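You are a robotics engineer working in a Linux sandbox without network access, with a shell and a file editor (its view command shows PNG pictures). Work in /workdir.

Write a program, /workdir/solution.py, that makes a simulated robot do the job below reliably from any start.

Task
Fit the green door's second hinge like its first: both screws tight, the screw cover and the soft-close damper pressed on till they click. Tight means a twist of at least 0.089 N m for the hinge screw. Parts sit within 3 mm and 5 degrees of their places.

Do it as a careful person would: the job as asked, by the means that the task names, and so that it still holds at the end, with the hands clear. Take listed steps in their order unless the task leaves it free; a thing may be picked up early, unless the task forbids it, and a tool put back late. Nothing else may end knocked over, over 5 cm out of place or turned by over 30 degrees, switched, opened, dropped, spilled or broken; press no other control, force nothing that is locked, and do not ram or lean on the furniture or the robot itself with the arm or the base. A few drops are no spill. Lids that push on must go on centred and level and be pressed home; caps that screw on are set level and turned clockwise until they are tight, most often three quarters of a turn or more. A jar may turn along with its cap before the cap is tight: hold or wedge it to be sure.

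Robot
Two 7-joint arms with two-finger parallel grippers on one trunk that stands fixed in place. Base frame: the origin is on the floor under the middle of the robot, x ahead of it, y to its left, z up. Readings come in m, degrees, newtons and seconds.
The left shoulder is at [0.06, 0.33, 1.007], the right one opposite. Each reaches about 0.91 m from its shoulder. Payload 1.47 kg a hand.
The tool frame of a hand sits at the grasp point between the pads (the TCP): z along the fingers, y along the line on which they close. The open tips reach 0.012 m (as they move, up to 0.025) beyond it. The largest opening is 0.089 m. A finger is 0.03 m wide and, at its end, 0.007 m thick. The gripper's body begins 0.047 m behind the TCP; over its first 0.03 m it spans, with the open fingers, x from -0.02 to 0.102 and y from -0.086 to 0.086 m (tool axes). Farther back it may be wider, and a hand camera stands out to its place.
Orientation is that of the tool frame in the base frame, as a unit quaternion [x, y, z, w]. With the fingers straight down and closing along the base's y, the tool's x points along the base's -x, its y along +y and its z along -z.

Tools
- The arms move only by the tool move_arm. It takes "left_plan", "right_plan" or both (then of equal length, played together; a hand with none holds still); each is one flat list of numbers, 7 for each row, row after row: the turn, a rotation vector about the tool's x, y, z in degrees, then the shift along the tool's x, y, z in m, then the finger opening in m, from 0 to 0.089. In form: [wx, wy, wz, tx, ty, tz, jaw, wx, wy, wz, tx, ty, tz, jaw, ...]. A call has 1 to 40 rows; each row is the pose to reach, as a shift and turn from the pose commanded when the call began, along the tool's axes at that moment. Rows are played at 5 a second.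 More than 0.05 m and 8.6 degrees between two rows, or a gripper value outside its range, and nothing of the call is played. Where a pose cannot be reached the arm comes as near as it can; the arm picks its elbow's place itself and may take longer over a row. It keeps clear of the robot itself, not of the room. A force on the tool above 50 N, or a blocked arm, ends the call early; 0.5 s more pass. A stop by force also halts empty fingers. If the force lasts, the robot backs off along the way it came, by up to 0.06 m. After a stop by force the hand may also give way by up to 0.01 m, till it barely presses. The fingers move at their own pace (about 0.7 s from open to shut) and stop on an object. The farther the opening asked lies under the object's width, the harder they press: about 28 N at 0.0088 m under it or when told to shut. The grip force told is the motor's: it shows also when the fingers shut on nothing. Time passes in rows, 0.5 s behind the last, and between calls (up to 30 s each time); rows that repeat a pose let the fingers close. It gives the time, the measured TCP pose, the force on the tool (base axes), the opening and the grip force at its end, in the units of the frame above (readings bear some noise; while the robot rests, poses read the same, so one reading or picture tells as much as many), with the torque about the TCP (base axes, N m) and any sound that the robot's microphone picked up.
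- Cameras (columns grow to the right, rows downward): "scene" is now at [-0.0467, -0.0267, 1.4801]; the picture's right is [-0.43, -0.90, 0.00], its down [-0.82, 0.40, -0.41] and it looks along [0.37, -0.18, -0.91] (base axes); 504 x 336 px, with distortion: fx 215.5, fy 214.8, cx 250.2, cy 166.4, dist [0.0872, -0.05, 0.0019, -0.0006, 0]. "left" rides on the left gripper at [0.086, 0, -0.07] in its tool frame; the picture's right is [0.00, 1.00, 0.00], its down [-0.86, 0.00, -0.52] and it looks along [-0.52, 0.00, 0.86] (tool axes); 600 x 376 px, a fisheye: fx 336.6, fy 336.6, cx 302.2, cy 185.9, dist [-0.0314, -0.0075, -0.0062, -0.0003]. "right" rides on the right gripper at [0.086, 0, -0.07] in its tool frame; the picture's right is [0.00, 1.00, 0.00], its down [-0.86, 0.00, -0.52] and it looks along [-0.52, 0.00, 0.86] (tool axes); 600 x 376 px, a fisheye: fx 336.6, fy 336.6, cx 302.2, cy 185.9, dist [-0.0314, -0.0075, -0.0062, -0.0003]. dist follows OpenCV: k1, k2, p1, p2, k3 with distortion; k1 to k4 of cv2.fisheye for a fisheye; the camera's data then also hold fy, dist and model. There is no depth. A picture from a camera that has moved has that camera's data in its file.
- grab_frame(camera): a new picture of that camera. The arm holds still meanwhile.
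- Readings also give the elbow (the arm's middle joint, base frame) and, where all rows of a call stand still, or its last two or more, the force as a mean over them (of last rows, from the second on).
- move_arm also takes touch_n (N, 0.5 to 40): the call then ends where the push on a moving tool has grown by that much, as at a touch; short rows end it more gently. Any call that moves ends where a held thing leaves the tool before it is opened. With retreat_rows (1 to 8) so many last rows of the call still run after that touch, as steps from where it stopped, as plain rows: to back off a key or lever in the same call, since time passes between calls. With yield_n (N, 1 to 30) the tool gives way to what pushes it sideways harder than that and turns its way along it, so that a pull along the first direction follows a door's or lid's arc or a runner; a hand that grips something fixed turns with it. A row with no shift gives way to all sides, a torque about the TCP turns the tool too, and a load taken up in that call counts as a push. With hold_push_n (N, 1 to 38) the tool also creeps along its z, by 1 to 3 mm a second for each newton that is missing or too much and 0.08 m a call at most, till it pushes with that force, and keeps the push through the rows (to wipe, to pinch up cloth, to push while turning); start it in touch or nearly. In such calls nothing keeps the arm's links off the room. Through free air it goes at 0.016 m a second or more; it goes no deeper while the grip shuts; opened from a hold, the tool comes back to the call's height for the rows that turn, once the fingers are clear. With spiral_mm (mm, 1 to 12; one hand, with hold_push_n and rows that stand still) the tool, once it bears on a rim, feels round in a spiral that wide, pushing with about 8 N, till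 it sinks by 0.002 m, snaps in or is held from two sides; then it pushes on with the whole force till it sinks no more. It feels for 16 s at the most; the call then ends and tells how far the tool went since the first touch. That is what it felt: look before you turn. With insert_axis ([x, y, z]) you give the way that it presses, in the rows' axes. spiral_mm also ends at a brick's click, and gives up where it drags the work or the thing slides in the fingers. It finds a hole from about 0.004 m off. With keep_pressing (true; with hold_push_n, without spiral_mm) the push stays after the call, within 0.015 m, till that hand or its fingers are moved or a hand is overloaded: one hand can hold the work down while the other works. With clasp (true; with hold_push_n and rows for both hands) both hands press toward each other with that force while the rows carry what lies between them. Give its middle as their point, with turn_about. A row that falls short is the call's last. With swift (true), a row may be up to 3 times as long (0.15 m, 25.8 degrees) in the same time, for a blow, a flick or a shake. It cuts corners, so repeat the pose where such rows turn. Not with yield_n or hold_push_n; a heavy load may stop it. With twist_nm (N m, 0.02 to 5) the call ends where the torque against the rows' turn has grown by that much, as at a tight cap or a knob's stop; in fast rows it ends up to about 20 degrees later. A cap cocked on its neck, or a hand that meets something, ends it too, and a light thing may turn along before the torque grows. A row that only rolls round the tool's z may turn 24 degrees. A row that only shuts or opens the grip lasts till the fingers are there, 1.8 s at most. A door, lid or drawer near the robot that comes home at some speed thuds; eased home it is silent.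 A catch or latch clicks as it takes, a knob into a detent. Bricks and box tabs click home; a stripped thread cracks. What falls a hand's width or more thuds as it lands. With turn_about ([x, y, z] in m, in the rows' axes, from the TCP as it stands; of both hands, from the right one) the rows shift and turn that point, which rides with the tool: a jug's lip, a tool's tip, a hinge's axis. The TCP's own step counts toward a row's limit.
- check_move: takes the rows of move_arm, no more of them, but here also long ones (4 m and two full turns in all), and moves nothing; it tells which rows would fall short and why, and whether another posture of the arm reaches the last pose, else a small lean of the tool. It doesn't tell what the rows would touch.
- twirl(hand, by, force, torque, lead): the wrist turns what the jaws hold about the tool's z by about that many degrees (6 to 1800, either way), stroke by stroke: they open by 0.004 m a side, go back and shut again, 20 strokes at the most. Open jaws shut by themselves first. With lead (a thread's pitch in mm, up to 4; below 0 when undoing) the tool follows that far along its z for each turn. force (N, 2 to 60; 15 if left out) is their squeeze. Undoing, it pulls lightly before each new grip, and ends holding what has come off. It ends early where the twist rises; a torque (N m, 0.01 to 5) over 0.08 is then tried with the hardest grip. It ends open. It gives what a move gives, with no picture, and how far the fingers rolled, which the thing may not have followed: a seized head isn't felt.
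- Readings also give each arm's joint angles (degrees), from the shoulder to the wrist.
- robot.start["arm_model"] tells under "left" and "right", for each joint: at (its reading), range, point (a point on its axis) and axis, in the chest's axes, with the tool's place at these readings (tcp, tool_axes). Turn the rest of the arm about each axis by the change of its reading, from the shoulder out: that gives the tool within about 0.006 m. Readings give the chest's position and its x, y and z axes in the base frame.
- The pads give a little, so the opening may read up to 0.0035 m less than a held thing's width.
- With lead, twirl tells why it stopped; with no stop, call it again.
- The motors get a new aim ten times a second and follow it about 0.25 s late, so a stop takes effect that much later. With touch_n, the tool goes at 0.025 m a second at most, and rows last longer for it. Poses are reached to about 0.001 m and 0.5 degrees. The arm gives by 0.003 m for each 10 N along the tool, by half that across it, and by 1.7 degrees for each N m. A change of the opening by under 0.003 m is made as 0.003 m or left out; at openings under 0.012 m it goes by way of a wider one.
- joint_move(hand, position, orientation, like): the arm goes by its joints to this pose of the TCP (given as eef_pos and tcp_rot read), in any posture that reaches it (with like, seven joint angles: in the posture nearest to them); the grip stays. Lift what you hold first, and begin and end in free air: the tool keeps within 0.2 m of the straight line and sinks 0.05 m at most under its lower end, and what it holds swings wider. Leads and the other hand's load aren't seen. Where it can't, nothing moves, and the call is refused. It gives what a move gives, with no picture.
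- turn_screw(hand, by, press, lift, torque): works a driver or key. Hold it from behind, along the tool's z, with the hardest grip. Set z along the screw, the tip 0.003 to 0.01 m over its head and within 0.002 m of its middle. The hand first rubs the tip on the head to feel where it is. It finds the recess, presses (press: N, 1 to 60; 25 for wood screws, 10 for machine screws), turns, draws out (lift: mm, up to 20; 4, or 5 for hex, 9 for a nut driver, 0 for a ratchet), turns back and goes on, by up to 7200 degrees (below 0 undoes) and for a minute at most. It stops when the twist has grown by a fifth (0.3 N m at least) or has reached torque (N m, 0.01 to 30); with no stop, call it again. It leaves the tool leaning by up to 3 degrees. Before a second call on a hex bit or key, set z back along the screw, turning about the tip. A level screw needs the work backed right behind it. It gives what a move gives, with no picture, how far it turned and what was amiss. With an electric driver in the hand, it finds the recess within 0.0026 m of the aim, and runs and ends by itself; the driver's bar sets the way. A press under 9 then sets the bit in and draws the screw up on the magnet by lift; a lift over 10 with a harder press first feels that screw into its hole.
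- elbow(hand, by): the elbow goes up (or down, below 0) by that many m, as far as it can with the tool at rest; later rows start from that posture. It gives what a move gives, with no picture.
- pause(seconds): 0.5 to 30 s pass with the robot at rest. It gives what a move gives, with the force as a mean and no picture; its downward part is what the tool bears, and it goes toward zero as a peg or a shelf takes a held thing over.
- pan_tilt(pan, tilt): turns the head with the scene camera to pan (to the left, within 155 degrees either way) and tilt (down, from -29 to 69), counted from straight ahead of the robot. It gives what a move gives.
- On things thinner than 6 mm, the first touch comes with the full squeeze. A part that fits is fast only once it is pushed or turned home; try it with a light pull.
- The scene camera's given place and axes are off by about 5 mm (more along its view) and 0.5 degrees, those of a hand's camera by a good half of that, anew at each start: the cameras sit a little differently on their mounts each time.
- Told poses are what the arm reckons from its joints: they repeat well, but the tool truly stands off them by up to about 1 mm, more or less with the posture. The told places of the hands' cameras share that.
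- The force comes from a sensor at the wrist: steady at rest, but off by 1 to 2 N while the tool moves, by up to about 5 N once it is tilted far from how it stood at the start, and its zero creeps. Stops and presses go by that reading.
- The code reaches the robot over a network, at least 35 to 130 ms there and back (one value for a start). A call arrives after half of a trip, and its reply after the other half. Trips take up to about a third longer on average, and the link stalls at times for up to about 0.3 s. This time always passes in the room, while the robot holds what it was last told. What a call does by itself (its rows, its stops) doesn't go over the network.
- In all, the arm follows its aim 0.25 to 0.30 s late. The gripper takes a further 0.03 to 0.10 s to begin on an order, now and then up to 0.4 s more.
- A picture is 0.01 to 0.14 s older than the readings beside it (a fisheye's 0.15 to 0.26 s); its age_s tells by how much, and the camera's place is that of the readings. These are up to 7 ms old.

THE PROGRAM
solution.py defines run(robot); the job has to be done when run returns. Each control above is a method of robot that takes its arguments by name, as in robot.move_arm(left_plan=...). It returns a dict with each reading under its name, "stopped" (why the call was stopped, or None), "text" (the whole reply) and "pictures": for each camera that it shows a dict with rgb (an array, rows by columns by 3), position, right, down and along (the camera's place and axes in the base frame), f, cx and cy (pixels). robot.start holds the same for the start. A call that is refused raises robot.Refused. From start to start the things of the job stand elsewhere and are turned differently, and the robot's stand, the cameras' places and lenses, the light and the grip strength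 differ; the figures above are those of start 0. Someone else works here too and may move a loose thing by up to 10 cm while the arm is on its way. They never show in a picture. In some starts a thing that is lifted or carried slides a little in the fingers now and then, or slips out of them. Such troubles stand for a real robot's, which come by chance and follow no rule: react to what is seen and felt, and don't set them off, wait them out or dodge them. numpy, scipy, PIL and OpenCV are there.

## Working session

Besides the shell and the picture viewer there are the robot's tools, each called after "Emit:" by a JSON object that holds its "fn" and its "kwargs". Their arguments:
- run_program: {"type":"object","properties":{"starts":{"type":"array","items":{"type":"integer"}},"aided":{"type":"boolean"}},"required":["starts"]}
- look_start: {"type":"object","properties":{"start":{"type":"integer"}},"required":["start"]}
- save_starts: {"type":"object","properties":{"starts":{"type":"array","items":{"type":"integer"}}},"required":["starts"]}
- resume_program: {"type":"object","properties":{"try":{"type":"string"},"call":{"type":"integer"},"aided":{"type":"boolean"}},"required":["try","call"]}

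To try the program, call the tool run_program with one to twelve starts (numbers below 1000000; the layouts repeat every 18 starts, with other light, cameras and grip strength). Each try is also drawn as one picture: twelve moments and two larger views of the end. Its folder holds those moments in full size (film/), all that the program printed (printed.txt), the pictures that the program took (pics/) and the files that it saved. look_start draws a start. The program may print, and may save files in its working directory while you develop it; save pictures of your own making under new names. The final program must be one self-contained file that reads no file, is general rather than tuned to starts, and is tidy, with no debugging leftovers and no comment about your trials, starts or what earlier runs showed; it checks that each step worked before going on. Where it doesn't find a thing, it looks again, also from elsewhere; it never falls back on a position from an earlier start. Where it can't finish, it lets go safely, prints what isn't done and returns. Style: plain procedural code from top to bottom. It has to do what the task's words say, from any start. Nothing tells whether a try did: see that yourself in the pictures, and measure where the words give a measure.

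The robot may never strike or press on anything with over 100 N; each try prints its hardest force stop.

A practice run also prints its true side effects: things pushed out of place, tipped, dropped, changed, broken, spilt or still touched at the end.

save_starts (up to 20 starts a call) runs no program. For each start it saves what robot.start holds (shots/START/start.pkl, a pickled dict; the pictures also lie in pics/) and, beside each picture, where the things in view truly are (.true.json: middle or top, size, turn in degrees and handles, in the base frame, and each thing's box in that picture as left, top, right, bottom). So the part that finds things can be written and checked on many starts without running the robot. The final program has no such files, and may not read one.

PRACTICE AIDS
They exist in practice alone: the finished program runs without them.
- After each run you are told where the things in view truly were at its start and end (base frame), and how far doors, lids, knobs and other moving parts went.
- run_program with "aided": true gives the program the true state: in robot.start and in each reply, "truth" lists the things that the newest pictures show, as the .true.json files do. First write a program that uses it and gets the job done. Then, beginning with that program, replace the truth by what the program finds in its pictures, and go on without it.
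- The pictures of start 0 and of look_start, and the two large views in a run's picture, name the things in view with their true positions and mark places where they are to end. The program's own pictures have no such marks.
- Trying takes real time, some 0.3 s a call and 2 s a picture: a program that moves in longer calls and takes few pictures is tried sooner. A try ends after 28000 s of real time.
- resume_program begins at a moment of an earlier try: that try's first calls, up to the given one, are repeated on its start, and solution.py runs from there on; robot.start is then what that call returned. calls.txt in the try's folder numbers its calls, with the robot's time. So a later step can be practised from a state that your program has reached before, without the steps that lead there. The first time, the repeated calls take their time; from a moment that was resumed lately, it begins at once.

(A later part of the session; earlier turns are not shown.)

```bash
cd /workdir && wc -l src/*.py && python3 dev/st.py 46
```

```text
   32 src/00_head.py
  163 src/10_geom.py
  152 src/20_fit.py
   89 src/25_models.py
  190 src/30_search.py
  112 src/40_motion.py
  256 src/50_world.py
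  349 src/60_pick.py
  330 src/70_steps.py
   72 src/90_run.py
 1745 total
11 |0 |1 !the first screw has slipped in the left hand! |1 |2 !the hinge has slipped in the right hand! |2 held(hinge 0.69 6.6) pk4(8.7) pk4(1.2) |3 held(first 0.70 2.4) !the first screw has slipped in the right hand! |3 pk1(0.5) pull5.7 |4 held(second 0.74 2.5) pk1(0.8) pull5.6 |5 held(driver 0.80 8.2) tip3.2 |6 tip3.0 |7 pk1(-0.2) |8 SPIRAL4.3 rest1.7 snap |9 !the damper has slipped in the left hand! |9 rest1.4 snap |10 Done: th ex 8
18 |0 |1 |2 pk1(0.2) |3 pk4(2.8) pk3(0.3) pull5.6 |4 !the second screw has slipped in the right hand! |4 !the second screw has slipped in the right hand! |4 held(second 0.55 3.6) !the second screw has slipped in the right hand! |4 !the second screw has slipped in the left hand! |4 pk1(0.4) pull5.6 |5 tip2.6 |6 tip2.4 |7 pk1(0.7) |8 SPIRAL4.7 snap rest1.0 |9 held(damper 0.52 3.5) SPIRAL7.1 rest3.4 snap |10 Done: th ex 8
22 |0 |1 |2 pk1(0.8) |3 held(first 0.70 2.9) pk1(0.8) pull5.5 |4 pk1(0.1) pull5.4 |5 tip2.2 |6 tip2.3 |7 pk1(0.8) |8 rest2.4 snap |9 rest1.9 snap |10 Done: th ex 8
31 |0 |1 |2 pk1(1.5) |3 pk1(1.1) pull5.4 |4 !the second screw has slipped in the left hand! |4 pk1(0.9) pull5.2 |5 tip2.6 |6 tip2.7 |7 pk1(0.1) |8 rest1.2 snap |9 rest2.2 snap |10 Done: th ex 8
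32 |0 |1 |2 pk4(11.3) pk3(2.0) |3 pk1(0.8) pull4.9 |4 pk1(0.4) pull5.0 |5 tip3.5 |6 tip3.7 |7 pk1(0.2) |8 SPIRAL4.7 rest2.3 snap |9 rest2.4 snap |10 Done: th ex 9
35 |0 |1 |2 !the hinge has slipped in the right hand! |2 pk1(0.8) |3 pk1(0.6) pull5.4 |4 !the second screw has slipped in the left hand! |4 !the second screw has slipped in the right hand! |4 pk1(0.4) pull5.6 |5 tip4.1 |6 tip3.7 |7 pk1(1.4) |8 !the cover has slipped in the left hand! |8 rest2.0 snap |9 rest2.4 snap |10 Done: th ex 8
36 |0 |1 |2 pk1(0.8) |3 held(first 0.71 2.5) pk1(0.8) pull5.9 |4 pk1(0.7) pull4.2 |5 tip2.3 |6 tip2.5 |7 pk1(1.1) |8 rest1.8 snap |9 SPIRAL2.8 snap rest1.8 |10 Done: th ex 8
37 |0 |1 |2 pk2(0.4) |3 !the first screw has slipped in the right hand! |3 pk1(0.3) pull5.6 |4 held(second 0.61 2.5) pk1(0.6) pull5.4 |5 tip3.3 |6 tip3.5 |7 held(driver 0.67 2.5) pk1(3.1) |8 rest1.9 snap |9 SPIRAL4.1 rest2.4 snap |10 Done: th ex 9
38 |0 |1 |2 pk1(0.0) |3 pk1(0.3) pull5.5 |4 pk1(0.5) pull5.6 |5 tip2.8 |6 tip3.2 |7 pk1(0.2) |8 rest1.9 snap |9 rest2.8 snap |10 Done: th ex 9
39 |0 |1 |2 !the hinge has slipped in the right hand! |2 pk2(0.8) |3 !the first screw has slipped in the right hand! |3 pk1(0.7) pull5.6 |4 pk1(0.8) pull4.9 |5 tip3.0 |6 tip3.1 |7 held(driver 0.78 2.0) pk1(0.3) |8 rest2.0 snap |9 !the damper has slipped in the right hand! |9 rest1.9 snap |10 Done: th ex 8
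40 |0 |1 |2 pk1(0.2) |3 pk1(0.6) pull6.0 |4 !the second screw has slipped in the left hand! |4 pk1(0.4) pull5.4 |5 tip3.3 |6 tip3.2 |7 pk1(0.5) |8 rest1.5 snap |9 rest2.5 snap |10 Done: th ex 8
41 |0 |1 |2 pk1(0.3) |3 held(first 0.66 4.0) !the fingers did not get the first screw! |3 held(first 0.66 3.6) pk1(0.6) pull5.5 |4 held(second 0.67 2.5) pk1(0.9) pull5.5 |5 tip2.1 |6 held(driver 0.80 5.8) tip2.4 |7 held(driver 0.74 1.6) pk1(0.6) |8 !the cover has slipped in the right hand! |8 !there is no room to take the cover! |8 !there is no room to take the cover! |8 !the fingers did not get the cover! |8 !the fingers did not get the cover! |8 !the fingers did not get the cover! |8 !the fingers did not get the cover! |8 !the fingers did not get the cover! Not done ex 8
```

```bash
cd /workdir && cat src/00_head.py src/10_geom.py src/20_fit.py src/25_models.py
```

```text
"""Fits the door's second cup hinge: hinge into its bore, two screws, screw cover, soft-close damper."""
import functools
import itertools

import cv2
import numpy as np
from numpy.linalg import inv
from scipy import ndimage
from scipy.spatial.transform import Rotation

MM = 0.001
FLIP = np.diag([1.0, -1.0, -1.0, 1.0])
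OPEN = 0.089
HANDS = ("left", "right")
# The height of the TCP at which an empty hand passes over everything on the bench.
CRUISE = 1.05
SHOULDER = {"left": np.array([0.06, 0.33, 1.007]), "right": np.array([0.06, -0.33, 1.007])}
# The share of a model's edges that the pictures have to confirm: for a thing that is searched for, and for one whose place is known.
SURE, LIKELY = 0.38, 0.3

# What the program knows: the last reading, the jaws' orders, the cameras' mounts, the bench's height,
# the poses of the things that it has found, and what each hand holds (name, pose in the tool frame).
STATE = {}


class Setback(Exception):
    """A check has failed; the step has to be taken up again."""


class Slip(Setback):
    """A part has slipped in the fingers or out of them."""

# ---------------------------------------------------------------- geometry

def frame(position=(0, 0, 0), rotation=np.eye(3)):
    pose = np.eye(4)
    pose[:3, :3], pose[:3, 3] = rotation, position
    return pose


def shift(x=0.0, y=0.0, z=0.0):
    return frame((x, y, z))


def turn(axis, degrees):
    return frame(rotation=Rotation.from_euler(axis, degrees, degrees=True).as_matrix())


def nudge(six):
    """The pose made of a shift (m) and a rotation vector (rad)."""
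    return frame(six[:3], Rotation.from_rotvec(six[3:]).as_matrix())


def as_six(pose):
    return np.r_[pose[:3, 3], Rotation.from_matrix(pose[:3, :3]).as_rotvec()]


def apply(pose, points):
    return np.asarray(points, float) @ pose[:3, :3].T + pose[:3, 3]


def unit(v):
    return v / (np.linalg.norm(v, axis=-1, keepdims=True) + 1e-12)


def wrap(degrees):
    return (degrees + 180.0) % 360.0 - 180.0


def heading(vector):
    return float(np.degrees(np.arctan2(vector[1], vector[0])))


def angle_of(pose):
    return float(np.degrees(Rotation.from_matrix(pose[:3, :3]).magnitude()))


def apart(one, other):
    return float(np.linalg.norm(one[:3, 3] - other[:3, 3]))


def tilt_of(pose):
    return float(np.degrees(np.arccos(np.clip(abs(pose[2, 2]), 0, 1))))


def upright(position, facing):
    """A tool pose with the fingers straight down and the camera's side toward the heading `facing`."""
    return shift(*position) @ turn("z", facing) @ FLIP


def tip_reach(jaw):
    """How far the finger tips stand beyond the TCP at this opening."""
    return float(np.interp(jaw, [0.0, 0.02, 0.04, 0.06, 0.075, 0.089], [0.0251, 0.0253, 0.0241, 0.0209, 0.0171, 0.012]))


def lens_pose(view):
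    return view["tool"] @ STATE["mount"][view["hand"]]


def sight(hand, pose):
    """The direction in which a hand's camera now sees something."""
    return unit(pose[:3, 3] - (tool_pose(hand) @ STATE["mount"][hand])[:3, 3])


def to_pixels(view, local):
    """Pixels of points given in the camera's own axes."""
    across = np.hypot(local[..., 0], local[..., 1]) + 1e-9
    angle = np.minimum(np.arctan2(across, local[..., 2]), 1.25)
    k, a2 = view["dist"], angle * angle
    scale = angle * (1 + a2 * (k[0] + a2 * (k[1] + a2 * (k[2] + a2 * k[3])))) / across
    return np.stack([view["cx"] + view["f"] * scale * local[..., 0], view["cy"] + view["fy"] * scale * local[..., 1]], -1)


def project(view, points):
    return to_pixels(view, apply(inv(lens_pose(view)), points))


def sight_lines(view, pixels):
    pixels = np.asarray(pixels, float)
    a, b = (pixels[..., 0] - view["cx"]) / view["f"], (pixels[..., 1] - view["cy"]) / view["fy"]
    bent, k = np.hypot(a, b) + 1e-9, view["dist"]
    angle = bent
    for _ in range(10):
        a2 = angle * angle
        angle = bent / (1 + a2 * (k[0] + a2 * (k[1] + a2 * (k[2] + a2 * k[3]))))
    local = np.stack([np.sin(angle) * a / bent, np.sin(angle) * b / bent, np.cos(angle)], -1)
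    return local @ lens_pose(view)[:3, :3].T


def on_level(view, pixels, height):
    """Where the sight lines of these pixels meet a level plane."""
    eye, lines = lens_pose(view)[:3, 3], sight_lines(view, pixels)
    return eye + lines * ((height - eye[2]) / lines[..., 2])[..., None]


def sample(image, pixels):
    flat = np.ascontiguousarray(pixels.reshape(-1, 2), np.float32)
    padded = np.concatenate([flat, np.zeros((-len(flat) % 512, 2), np.float32)]).reshape(-1, 512, 2)
    values = cv2.remap(image, padded, None, cv2.INTER_LINEAR, borderMode=cv2.BORDER_REPLICATE)
    return values.reshape((-1,) + image.shape[2:])[:len(flat)].reshape(pixels.shape[:-1] + image.shape[2:])


def inside_picture(view, pixels, margin=3):
    rows, columns = view["rgb"].shape[:2]
    u, v = pixels[..., 0], pixels[..., 1]
    return (u > margin) & (u < columns - 1 - margin) & (v > margin) & (v < rows - 1 - margin)


def hidden_by(boxes, points, eye):
    """Which of the points lie behind one of the boxes (low corner, high corner), seen from the eye."""
    hidden = np.zeros(len(points), bool)
    step = 1.0 / np.where(np.abs(eye - points) < 1e-9, 1e-9, eye - points)
    for low, high in boxes:
        a, b = (low - points) * step, (high - points) * step
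        enter, leave = np.minimum(a, b).max(1), np.maximum(a, b).min(1)
        hidden |= (enter < leave) & (leave > 0) & (enter < 1)
    return hidden


def finger_boxes(jaw):
    """The fingers and their links as boxes in the tool frame."""
    tip, inner, boxes = tip_reach(jaw), jaw / 2, []
    for half, near, far, back, front in ((0.016, 0.0, 0.007, -0.047, 0.0), (0.012, 0.0, 0.0125, -0.047, -0.012),
                                         (0.019, 0.003, 0.022, -0.056, -0.031), (0.019, 0.0, 0.045, -0.09, -0.048)):
        for side in (1, -1):
            ys = sorted((side * (inner + near), side * (inner + far)))
            boxes.append([[-half, ys[0], tip + back], [half, ys[1], tip + front]])
    return np.array(boxes)


def box_points(box, step):
    """Points over the faces of a box (low corner, high corner)."""
    axes = [np.linspace(low, high, int(np.ceil((high - low) / step)) + 1) for low, high in box.T]
    grid = np.stack(np.meshgrid(*axes, indexing="ij"), -1).reshape(-1, 3)
    return grid[((grid == box[0]) | (grid == box[1])).any(1)]


def box_distance(boxes, points):
    """How far each point lies outside the nearest box; below zero inside."""
    gaps = np.maximum(boxes[:, 0] - points[:, None], points[:, None] - boxes[:, 1])
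    return (np.linalg.norm(np.maximum(gaps, 0), axis=2) + np.minimum(gaps.max(2), 0)).min(1)


def grown(boxes, margin):
    return boxes + np.array([[-margin], [margin]])


def bounds(shape):
    return np.array([shape["boxes"][:, 0].min(0), shape["boxes"][:, 1].max(0)])


def heights(shape, pose):
    """The heights of the corners of a model's boxes."""
    return apply(pose, np.vstack([box_points(box, 1.0) for box in shape["boxes"]]))[:, 2]

# ---------------------------------------------------------------- edge models and their fit to pictures

def line(start, end, weight=1.0, spacing=1.5):
    """Samples along a straight edge given in mm: rows of point, direction and weight."""
    start, end = np.array(start, float), np.array(end, float)
    count = max(2, int(round(np.linalg.norm(end - start) / spacing)))
    points = start + (end - start) * ((np.arange(count) + 0.5) / count)[:, None]
    return np.c_[points * MM, np.tile(unit(end - start), (count, 1)), np.full(count, weight)]


def arc(centre, radius, first=0, last=360, weight=1.0, axis=2, spacing=1.5):
    count = max(10, int(round(np.radians(last - first) * radius / spacing)))
    a = np.radians(first + (last - first) * (np.arange(count) + 0.5) / count)
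    ring = np.roll(np.c_[np.cos(a), np.sin(a), 0 * a], axis + 1, axis=1)
    along = np.roll(np.c_[-np.sin(a), np.cos(a), 0 * a], axis + 1, axis=1)
    return np.c_[(np.array(centre, float) + radius * ring) * MM, along, np.full(count, weight)]


def rectangle(x0, x1, y0, y1, z, weight=1.0, spacing=1.5):
    return np.vstack([line((x0 + 0.8, y, z), (x1 - 0.8, y, z), weight, spacing) for y in (y0, y1)]
                     + [line((x, y0 + 0.8, z), (x, y1 - 0.8, z), weight, spacing) for x in (x0, x1)])


def box_edges(x0, x1, y0, y1, z0, z1, spacing=1.5):
    posts = [line((x, y, z0 + 0.8), (x, y, z1 - 0.8), 0.5, spacing) for x in (x0, x1) for y in (y0, y1)]
    return np.vstack([rectangle(x0, x1, y0, y1, z1, 1.0, spacing), rectangle(x0, x1, y0, y1, z0, 0.5, spacing)] + posts)


def model(edges, solids=(), rods=()):
    """Edges, the boxes that can hide them (x0, x1, y0, y1, z0, z1) and round rods (start, end, radius), all in mm."""
    boxes = np.array(solids, float).reshape(-1, 3, 2).transpose(0, 2, 1) * MM
    return {"edges": np.vstack([np.zeros((0, 7)), *edges]), "boxes": boxes, "rods": rods}


def outline(shape, eye):
    """The edge samples that a model shows to an eye (model axes), with the outlines of its rods."""
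    parts = [shape["edges"]]
    for start, end, radius in shape["rods"]:
        start, end = np.array(start, float), np.array(end, float)
        aside = unit(np.cross(end - start, eye / MM - (start + end) / 2)) * radius
        parts += [line(start + side * aside, end + side * aside, spacing=1.0) for side in (1, -1)]
    edges = np.vstack(parts)
    end_on = np.abs((unit(eye - edges[:, :3]) * edges[:, 3:6]).sum(1)) > 0.94
    return edges[~hidden_by(grown(shape["boxes"], -0.0003), edges[:, :3], eye) & ~end_on]


def screens(view, shape):
    """What may hide a model in a view, as (boxes, pose): the fingers, what they hold and the other known things."""
    things = list(STATE["things"].items()) + [(name, view["tool"] @ grip) for name, grip in view["held"]]
    own = shape["boxes"] if shape else None
    return [(grown(finger_boxes(view["jaw"]), 0.0008), view["tool"])] + view["screens"] + [
        (grown(SHAPES[name]["boxes"], -0.0005), pose) for name, pose in things if SHAPES[name]["boxes"] is not own and name != "keep off"]


def visible_edges(shape, pose, view):
    eye = lens_pose(view)[:3, 3]
    edges = outline(shape, apply(inv(pose), eye))
    points = apply(pose, edges[:, :3])
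    shown = inside_picture(view, project(view, points))
    for boxes, place in screens(view, shape) if shape is not FINGERS else ():
        shown &= ~hidden_by(boxes, apply(inv(place), points), apply(inv(place), eye))
    return edges[shown]


def nearest_edges(view, pixels, along, normals, reach):
    """For each sample: how far across (px) the best picture edge lies, and how clear it is (0 to 1)."""
    steps = np.arange(-reach - 1.5, reach + 1.51, 0.5)
    spots = pixels[:, None] + steps[None, :, None] * normals[:, None]
    profile = sum(sample(view["tone"], spots + s * along[:, None]) for s in (-1.2, 0.0, 1.2)) / 3
    slope = np.linalg.norm(profile[:, 2:] - profile[:, :-2], axis=2)
    middle, steps = slope[:, 1:-1], steps[2:-2]
    level = np.linalg.norm(profile[:, 2:-2], axis=2) + 25.0
    clear = 1 - np.exp(-np.maximum(middle - view["noise"], 0) / level / 0.05)
    peaks = (middle >= slope[:, :-2]) & (middle > slope[:, 2:])
    best = (peaks * (clear + 0.1 * middle / level) * np.exp(-0.5 * (steps / (0.8 * reach)) ** 2)).argmax(1)
    row = np.arange(len(best))
    before, top, after = slope[row, best], slope[row, best + 1], slope[row, best + 2]
    fine = np.clip(0.25 * (before - after) / np.minimum(before - 2 * top + after, -1e-6), -0.25, 0.25)
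    return steps[best] + fine, (clear * peaks)[row, best]


def edge_terms(shape, pose, view, reach):
    """For each visible sample: how its pixel moves across the edge as the model moves in the camera's axes (six
    columns), how far off the picture's edge lies, how clear that is, and the sample's weight."""
    edges, in_lens = visible_edges(shape, pose, view), inv(lens_pose(view)) @ pose
    if len(edges) < 4:
        return np.zeros((0, 9))
    points = apply(in_lens, edges[:, :3])
    pixels = to_pixels(view, points)
    along = unit(to_pixels(view, apply(in_lens, edges[:, :3] + 0.0005 * edges[:, 3:6])) - pixels)
    normals = np.c_[-along[:, 1], along[:, 0]]
    slopes = np.stack([((to_pixels(view, points + step) - pixels) * normals).sum(1) for step in 1e-5 * np.eye(3)], 1) / 1e-5
    return np.c_[slopes, np.cross(points, slopes), np.c_[nearest_edges(view, pixels, along, normals, reach)], edges[:, 6]]


def in_own_axes(terms, in_lens):
    """The six columns of edge_terms for motions along and about the model's own axes."""
    rotation, place = in_lens[:3, :3], in_lens[:3, 3]
    return np.c_[terms[:, :3] @ rotation, (terms[:, 3:6] - np.cross(place, terms[:, :3])) @ rotation]


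def best_step(slopes, terms, reach, gone, freedom):
    """The robust least-squares step, held back by each motion's freedom, and the share of edges that then agree."""
    gaps, clears, weights = terms[:, 6:].T
    hold = (np.maximum(freedom, 1e-4) * np.tile(np.repeat([MM, np.pi / 180], 3), len(gone) // 6)) ** -2.0
    step = np.zeros(len(gone))
    for _ in range(5):
        trust = 0.5 * weights * clears / (1 + ((gaps - slopes @ step) / (0.35 * reach)) ** 2) ** 1.5
        step = np.linalg.solve(slopes.T @ (slopes * trust[:, None]) + np.diag(hold), slopes.T @ (trust * gaps) - gone * hold)
    return step, float((weights * clears * np.exp(-0.5 * ((gaps - slopes @ step) / 0.7) ** 2)).sum() / (weights.sum() + 3.0))


def fit_pose(shape, views, pose, freedom, reaches=(5, 4, 3, 2, 1.5, 1.5)):
    """Pulls a model onto the pictures' edges. `freedom` is how far each of its six motions may plausibly go
    (mm and degrees, model axes). Returns the pose and the share of its edges that the pictures confirm."""
    first, share = pose, 0.0
    for reach in reaches:
        terms = [edge_terms(shape, pose, view, reach) for view in views]
        slopes = np.vstack([in_own_axes(t, inv(lens_pose(view)) @ pose) for t, view in zip(terms, views)])
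        step, share = best_step(slopes, np.vstack(terms), reach, as_six(inv(first) @ pose), freedom)
        pose = pose @ nudge(step)
    return pose, share


def calibrate(views, door, reaches):
    """Finds how the cameras sit on the hands, from the open fingers and, if given, the door. Returns the door's pose."""
    first, freedom = door, [4, 4, 4, 0.4, 0.4, 0.4] * 2 + [20, 20, 3, 0.05, 0.05, 3]
    for reach in reaches:
        terms, slopes = [], []
        for view in views:
            column = 6 * HANDS.index(view["hand"])
            for shape, pose in ((FINGERS, view["tool"]), (DOOR, door)):
                if pose is not None:
                    terms.append(edge_terms(shape, pose, view, reach))
                    slopes.append(np.zeros((len(terms[-1]), 18)))
                    slopes[-1][:, column:column + 6] = -terms[-1][:, :6]
                    slopes[-1][:, 12:] = in_own_axes(terms[-1], inv(lens_pose(view)) @ pose) * (shape is DOOR)
        gone = [as_six(inv(NOMINAL_MOUNT) @ STATE["mount"][hand]) for hand in HANDS]
        gone.append(np.zeros(6) if door is None else as_six(inv(first) @ door))
        step, _ = best_step(np.vstack(slopes), np.vstack(terms), reach, np.concatenate(gone), freedom)
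        STATE["mount"] = {hand: STATE["mount"][hand] @ nudge(step[6 * k:6 * k + 6]) for k, hand in enumerate(HANDS)}
        door = None if door is None else door @ nudge(step[12:])
    return door


def make_view(picture, hand, tool, jaw, held=()):
    view = {key: picture[key] for key in ("rgb", "f", "fy", "cx", "cy", "dist")}
    tone = cv2.GaussianBlur(picture["rgb"].astype(np.float32), (0, 0), 0.6)
    grain = np.linalg.norm(tone[:, 1:] - tone[:, :-1], axis=2)
    view.update(hand=hand, tool=tool, jaw=jaw, held=held, screens=[], tone=tone, noise=1.2 * float(np.median(grain)))
    return view


# ---------------------------------------------------------------- the parts (mm)

NOMINAL_MOUNT = shift(0.086, 0.0, -0.07) @ turn("y", -31.15) @ turn("z", 90)

# Hinge: origin in the middle of the cup, level with the flange's underside; x toward the screws, the arm at -x.
HINGE = model(
    [box_edges(-71.4, -20.3, -8, 8, 8.6, 20.95), rectangle(-49.6, -37.55, -3.5, 3.5, 20.95), arc((-61.56, 0, 20.95), 3, weight=0.3),
     arc((0, 0, 2), 18.9, 90, 270), line((-4.5, -4.2, 10.85), (-4.5, 4.2, 10.85), 0.5), line((-0.4, -8.4, 2), (-0.4, 8.4, 2), 0.5)]
    + [edge for s in (1, -1) for edge in (
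        line((17.9, s * 5, 2), (17.9, s * 30, 2)), line((2.2, s * 31, 2), (17.1, s * 31, 2)), line((1.4, s * 19.5, 2), (1.4, s * 30.2, 2)),
        arc((9.5, s * 22.5, 2), 2.9), line((-19.8, s * 5.2, 10.85), (-5.5, s * 5.2, 10.85), 0.5), line((-14, s * 8.4, 2), (-0.9, s * 8.4, 2), 0.5))],
    [(-71.4, -20.3, -8, 8, 8.6, 20.95), (-26, -4.5, -5.2, 5.2, 3.5, 10.85), (1.4, 17.9, -31, 31, 0, 2),
     (-13.3, 13.3, -13.3, 13.3, -11.5, 2), (-17, 17, -8, 8, -11.5, 2), (-8, 8, -17, 17, -11.5, 2)])

# Damper: origin under the middle of its body, level with the skirts' lower ends; x along the plunger.
DAMPER = model(
    [box_edges(-15.16, 15.16, -10.58, 10.58, 9.9, 21.33), arc((28.14, 0, 15.6), 4.5, axis=0, weight=0.5)]
    + [line((-13.5, s * 10.63, 0), (13.5, s * 10.63, 0), 0.5) for s in (1, -1)]
    + [line((a * 14.26, s * w, 0.8), (a * 14.26, s * w, 8.4), 0.5) for s in (1, -1) for a in (1, -1) for w in (10.63, 8.45)],
    [(-15.16, 15.16, -10.58, 10.58, 9.9, 21.33), (-14.26, 14.26, 8.45, 10.63, 0, 11), (-14.26, 14.26, -10.63, -8.45, 0, 11),
     (14, 28.14, -3.4, 3.4, 12.2, 19)], [((16.2, 0, 15.6), (27.1, 0, 15.6), 4.5)])

# Cover: origin in the middle of its underside, long side along y.
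COVER = model([box_edges(-8.25, 8.25, -30.75, 30.75, 1.2, 10)], [(-8.25, 8.25, -30.75, 30.75, 0, 10)])
POCKETS = {**COVER, "edges": np.vstack([rectangle(-5.25, 5.25, y - 5.25, y + 5.25, 0) for y in (-22.5, 22.5)])}

# Screw: origin under the head, x toward the point.
SCREW = model(
    [arc((x, 0, 0), radius, axis=0, weight=weight, spacing=1) for x, radius, weight in
     ((0, 4.45, 0.7), (-4, 3.75, 0.7), (-4, 2.55, 0.45), (12, 2.07, 0.5))],
    [(-4.1, 0, -3.1, 3.1, -3.1, 3.1), (-2.3, 0, -4.4, 4.4, -1.6, 1.6), (-2.3, 0, -1.6, 1.6, -4.4, 4.4), (0, 12, -1.7, 1.7, -1.7, 1.7)],
    [((0.5, 0, 0), (11.7, 0, 0), 2.3), ((-2.6, 0, 0), (0, 0, 0), 4.45)])

# Door: origin in the middle of the empty bore on the top face, x away from the hinge edge, the first hinge at y = 160.
CLAMPS = [(90.5, 150.5, -94, -64, -22, 6), (90.5, 150.5, 224, 254, -22, 6)]
DOOR = model(
    [rectangle(-22.5, 180.5, -68, 228, 0, 0.5, spacing=4), arc((0, 0, 0), 17.3, weight=1.5)]
    + [arc((9.5, s * 22.5, 0), 2.3, weight=2) for s in (1, -1)] + [rectangle(*c[:4], c[5], 0.5, spacing=4) for c in CLAMPS],
    [(-22.5, 180.5, -68, 228, -22, 0), (-25, 183, -70.5, 230.5, -22, -18)])
DOOR_FITTINGS = model([], [(-71.4, -20, 152, 168, 8.6, 21), (-56.2, -12.9, 149.4, 170.6, 11.9, 33.3),
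                           (-20, 17.6, 141, 179, 0, 11), (1.4, 17.6, 129, 191, 0, 11.7)] + CLAMPS)

# The two wooden holders on the bench: origin in the middle of the top face.
RACK = model([rectangle(-14, 14, -40, 40, 0)] + [arc((0, s * 20, 0), 2.55) for s in (1, -1)], [(-14, 14, -40, 40, -16, 0)])
CUP_BLOCK = model([rectangle(-28, 28, -32, 32, 0), arc((0, 0, 0), 17.85)], [(-28, 28, -32, 32, -18, 0)])

# The wide open fingers in the tool frame.
FINGERS = model([edge for s in (1, -1) for edge in (
    line((-10, s * 44.6, 11), (10, s * 44.6, 11), 0.4), line((-15, s * 44.72, 5), (-15, s * 44.72, -24), 0.4),
    line((16, s * 51.3, 7), (16, s * 51.3, -1), 0.4), line((9, s * 57.45, -3), (9, s * 57.45, -12), 0.4),
    line((15, s * 47.3, 10.86), (15, s * 50.8, 10.86), 0.4))])

# Driver: origin at the bit's tip, z up the shaft, the way bar along x with its red end out at -x.
DRIVER = model(
    [box_edges(-31, 20.2, -3.8, 3.8, 98, 107, spacing=0.7)] + [edge for a in (1, -1) for edge in (
        *(line((-12, a * 20.95, z), (12, a * 20.95, z)) for z in (126, 190)),
        *(line((x, a * 20.95, 127), (x, a * 20.95, 189), 0.7) for x in (13, -13)),
        *(line((a * 1.5, b * 2.1, 220.7), (a * 1.5, b * 5.7, 220.7), 1, 0.7) for b in (1, -1)),
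        *(line((b * 2.1, a * 1.5, 220.7), (b * 5.7, a * 1.5, 220.7), 1, 0.7) for b in (1, -1)))],
    [(-20.75, 20.75, -15, 15, 118, 214.5), (-15, 15, -20.75, 20.75, 118, 214.5), (-19, 19, -19, 19, 114, 218.5),
     (-15, 15, -15, 15, 112, 220.5), (-13, 13, -13, 13, 86, 112), (-31, 20.2, -3.8, 3.8, 98, 107), (-3, 3, -3, 3, 0, 86)],
    [rod for a in (14.75, -14.75) for b, z in ((14.75, 118.3), (-14.75, 214.5)) for rod in (
        ((a, b, 118), (a, b, 213), 6), ((a, -14, z), (a, 14, z), 6), ((-14, a, z), (14, a, z), 6))])

# The driver's block: origin in the middle of the top face.
TOOL_BLOCK = model([box_edges(-35, 35, -52.5, 52.5, -70, 0, spacing=3), arc((0, 0, 0), 4.2, weight=2, spacing=1)],
                   [(-35, 35, -52.5, 52.5, -70, 0)])

# Room to keep off, in the door's axes: the leaflet that leans behind the door and the label feeder beside it.
KEEP_OFF = model([], [(x, 400, -210, 310, -22, z) for x, z in ((185, 45), (235, 105), (280, 170), (325, 245))]
                 + [(-22, 112, 348, 432, -22, 42)])

# The gripper's body, its camera and the wrist in the tool frame.
HAND_BODY = model([], [(-38, 38, -56, 56, -170, -50), (30, 110, -22, 22, -125, -55), (-58, 0, -20, 20, -135, -88),
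                       (-50, 50, -50, 50, -240, -170)])

SHAPES = {"door": DOOR, "fittings": DOOR_FITTINGS, "keep off": KEEP_OFF, "rack": RACK, "cup block": CUP_BLOCK,
          "tool block": TOOL_BLOCK, "driver": DRIVER, "hinge": HINGE, "damper": DAMPER, "cover": COVER,
          "first screw": SCREW, "second screw": SCREW}
SCREWS = ("first screw", "second screw")
LOOSE_PARTS = ("hinge", "damper", "cover") + SCREWS

# How the cover and the damper can lie after a fall.
UPSETS = {"cover": [turn("y", 90), turn("y", 180)], "damper": [turn("x", 90), turn("x", -90), turn("x", 180), turn("y", -90)]}

# The parts' places in the hinge's axes.
SEATS = {"hinge": np.eye(4), "cover": shift(0.0095, 0, 0.00175), "damper": shift(-0.041, 0, 0.0119)}
HOLES = [shift(0.0095, side * 0.0225, 0.002) @ turn("y", 90) for side in (-1, 1)]
```

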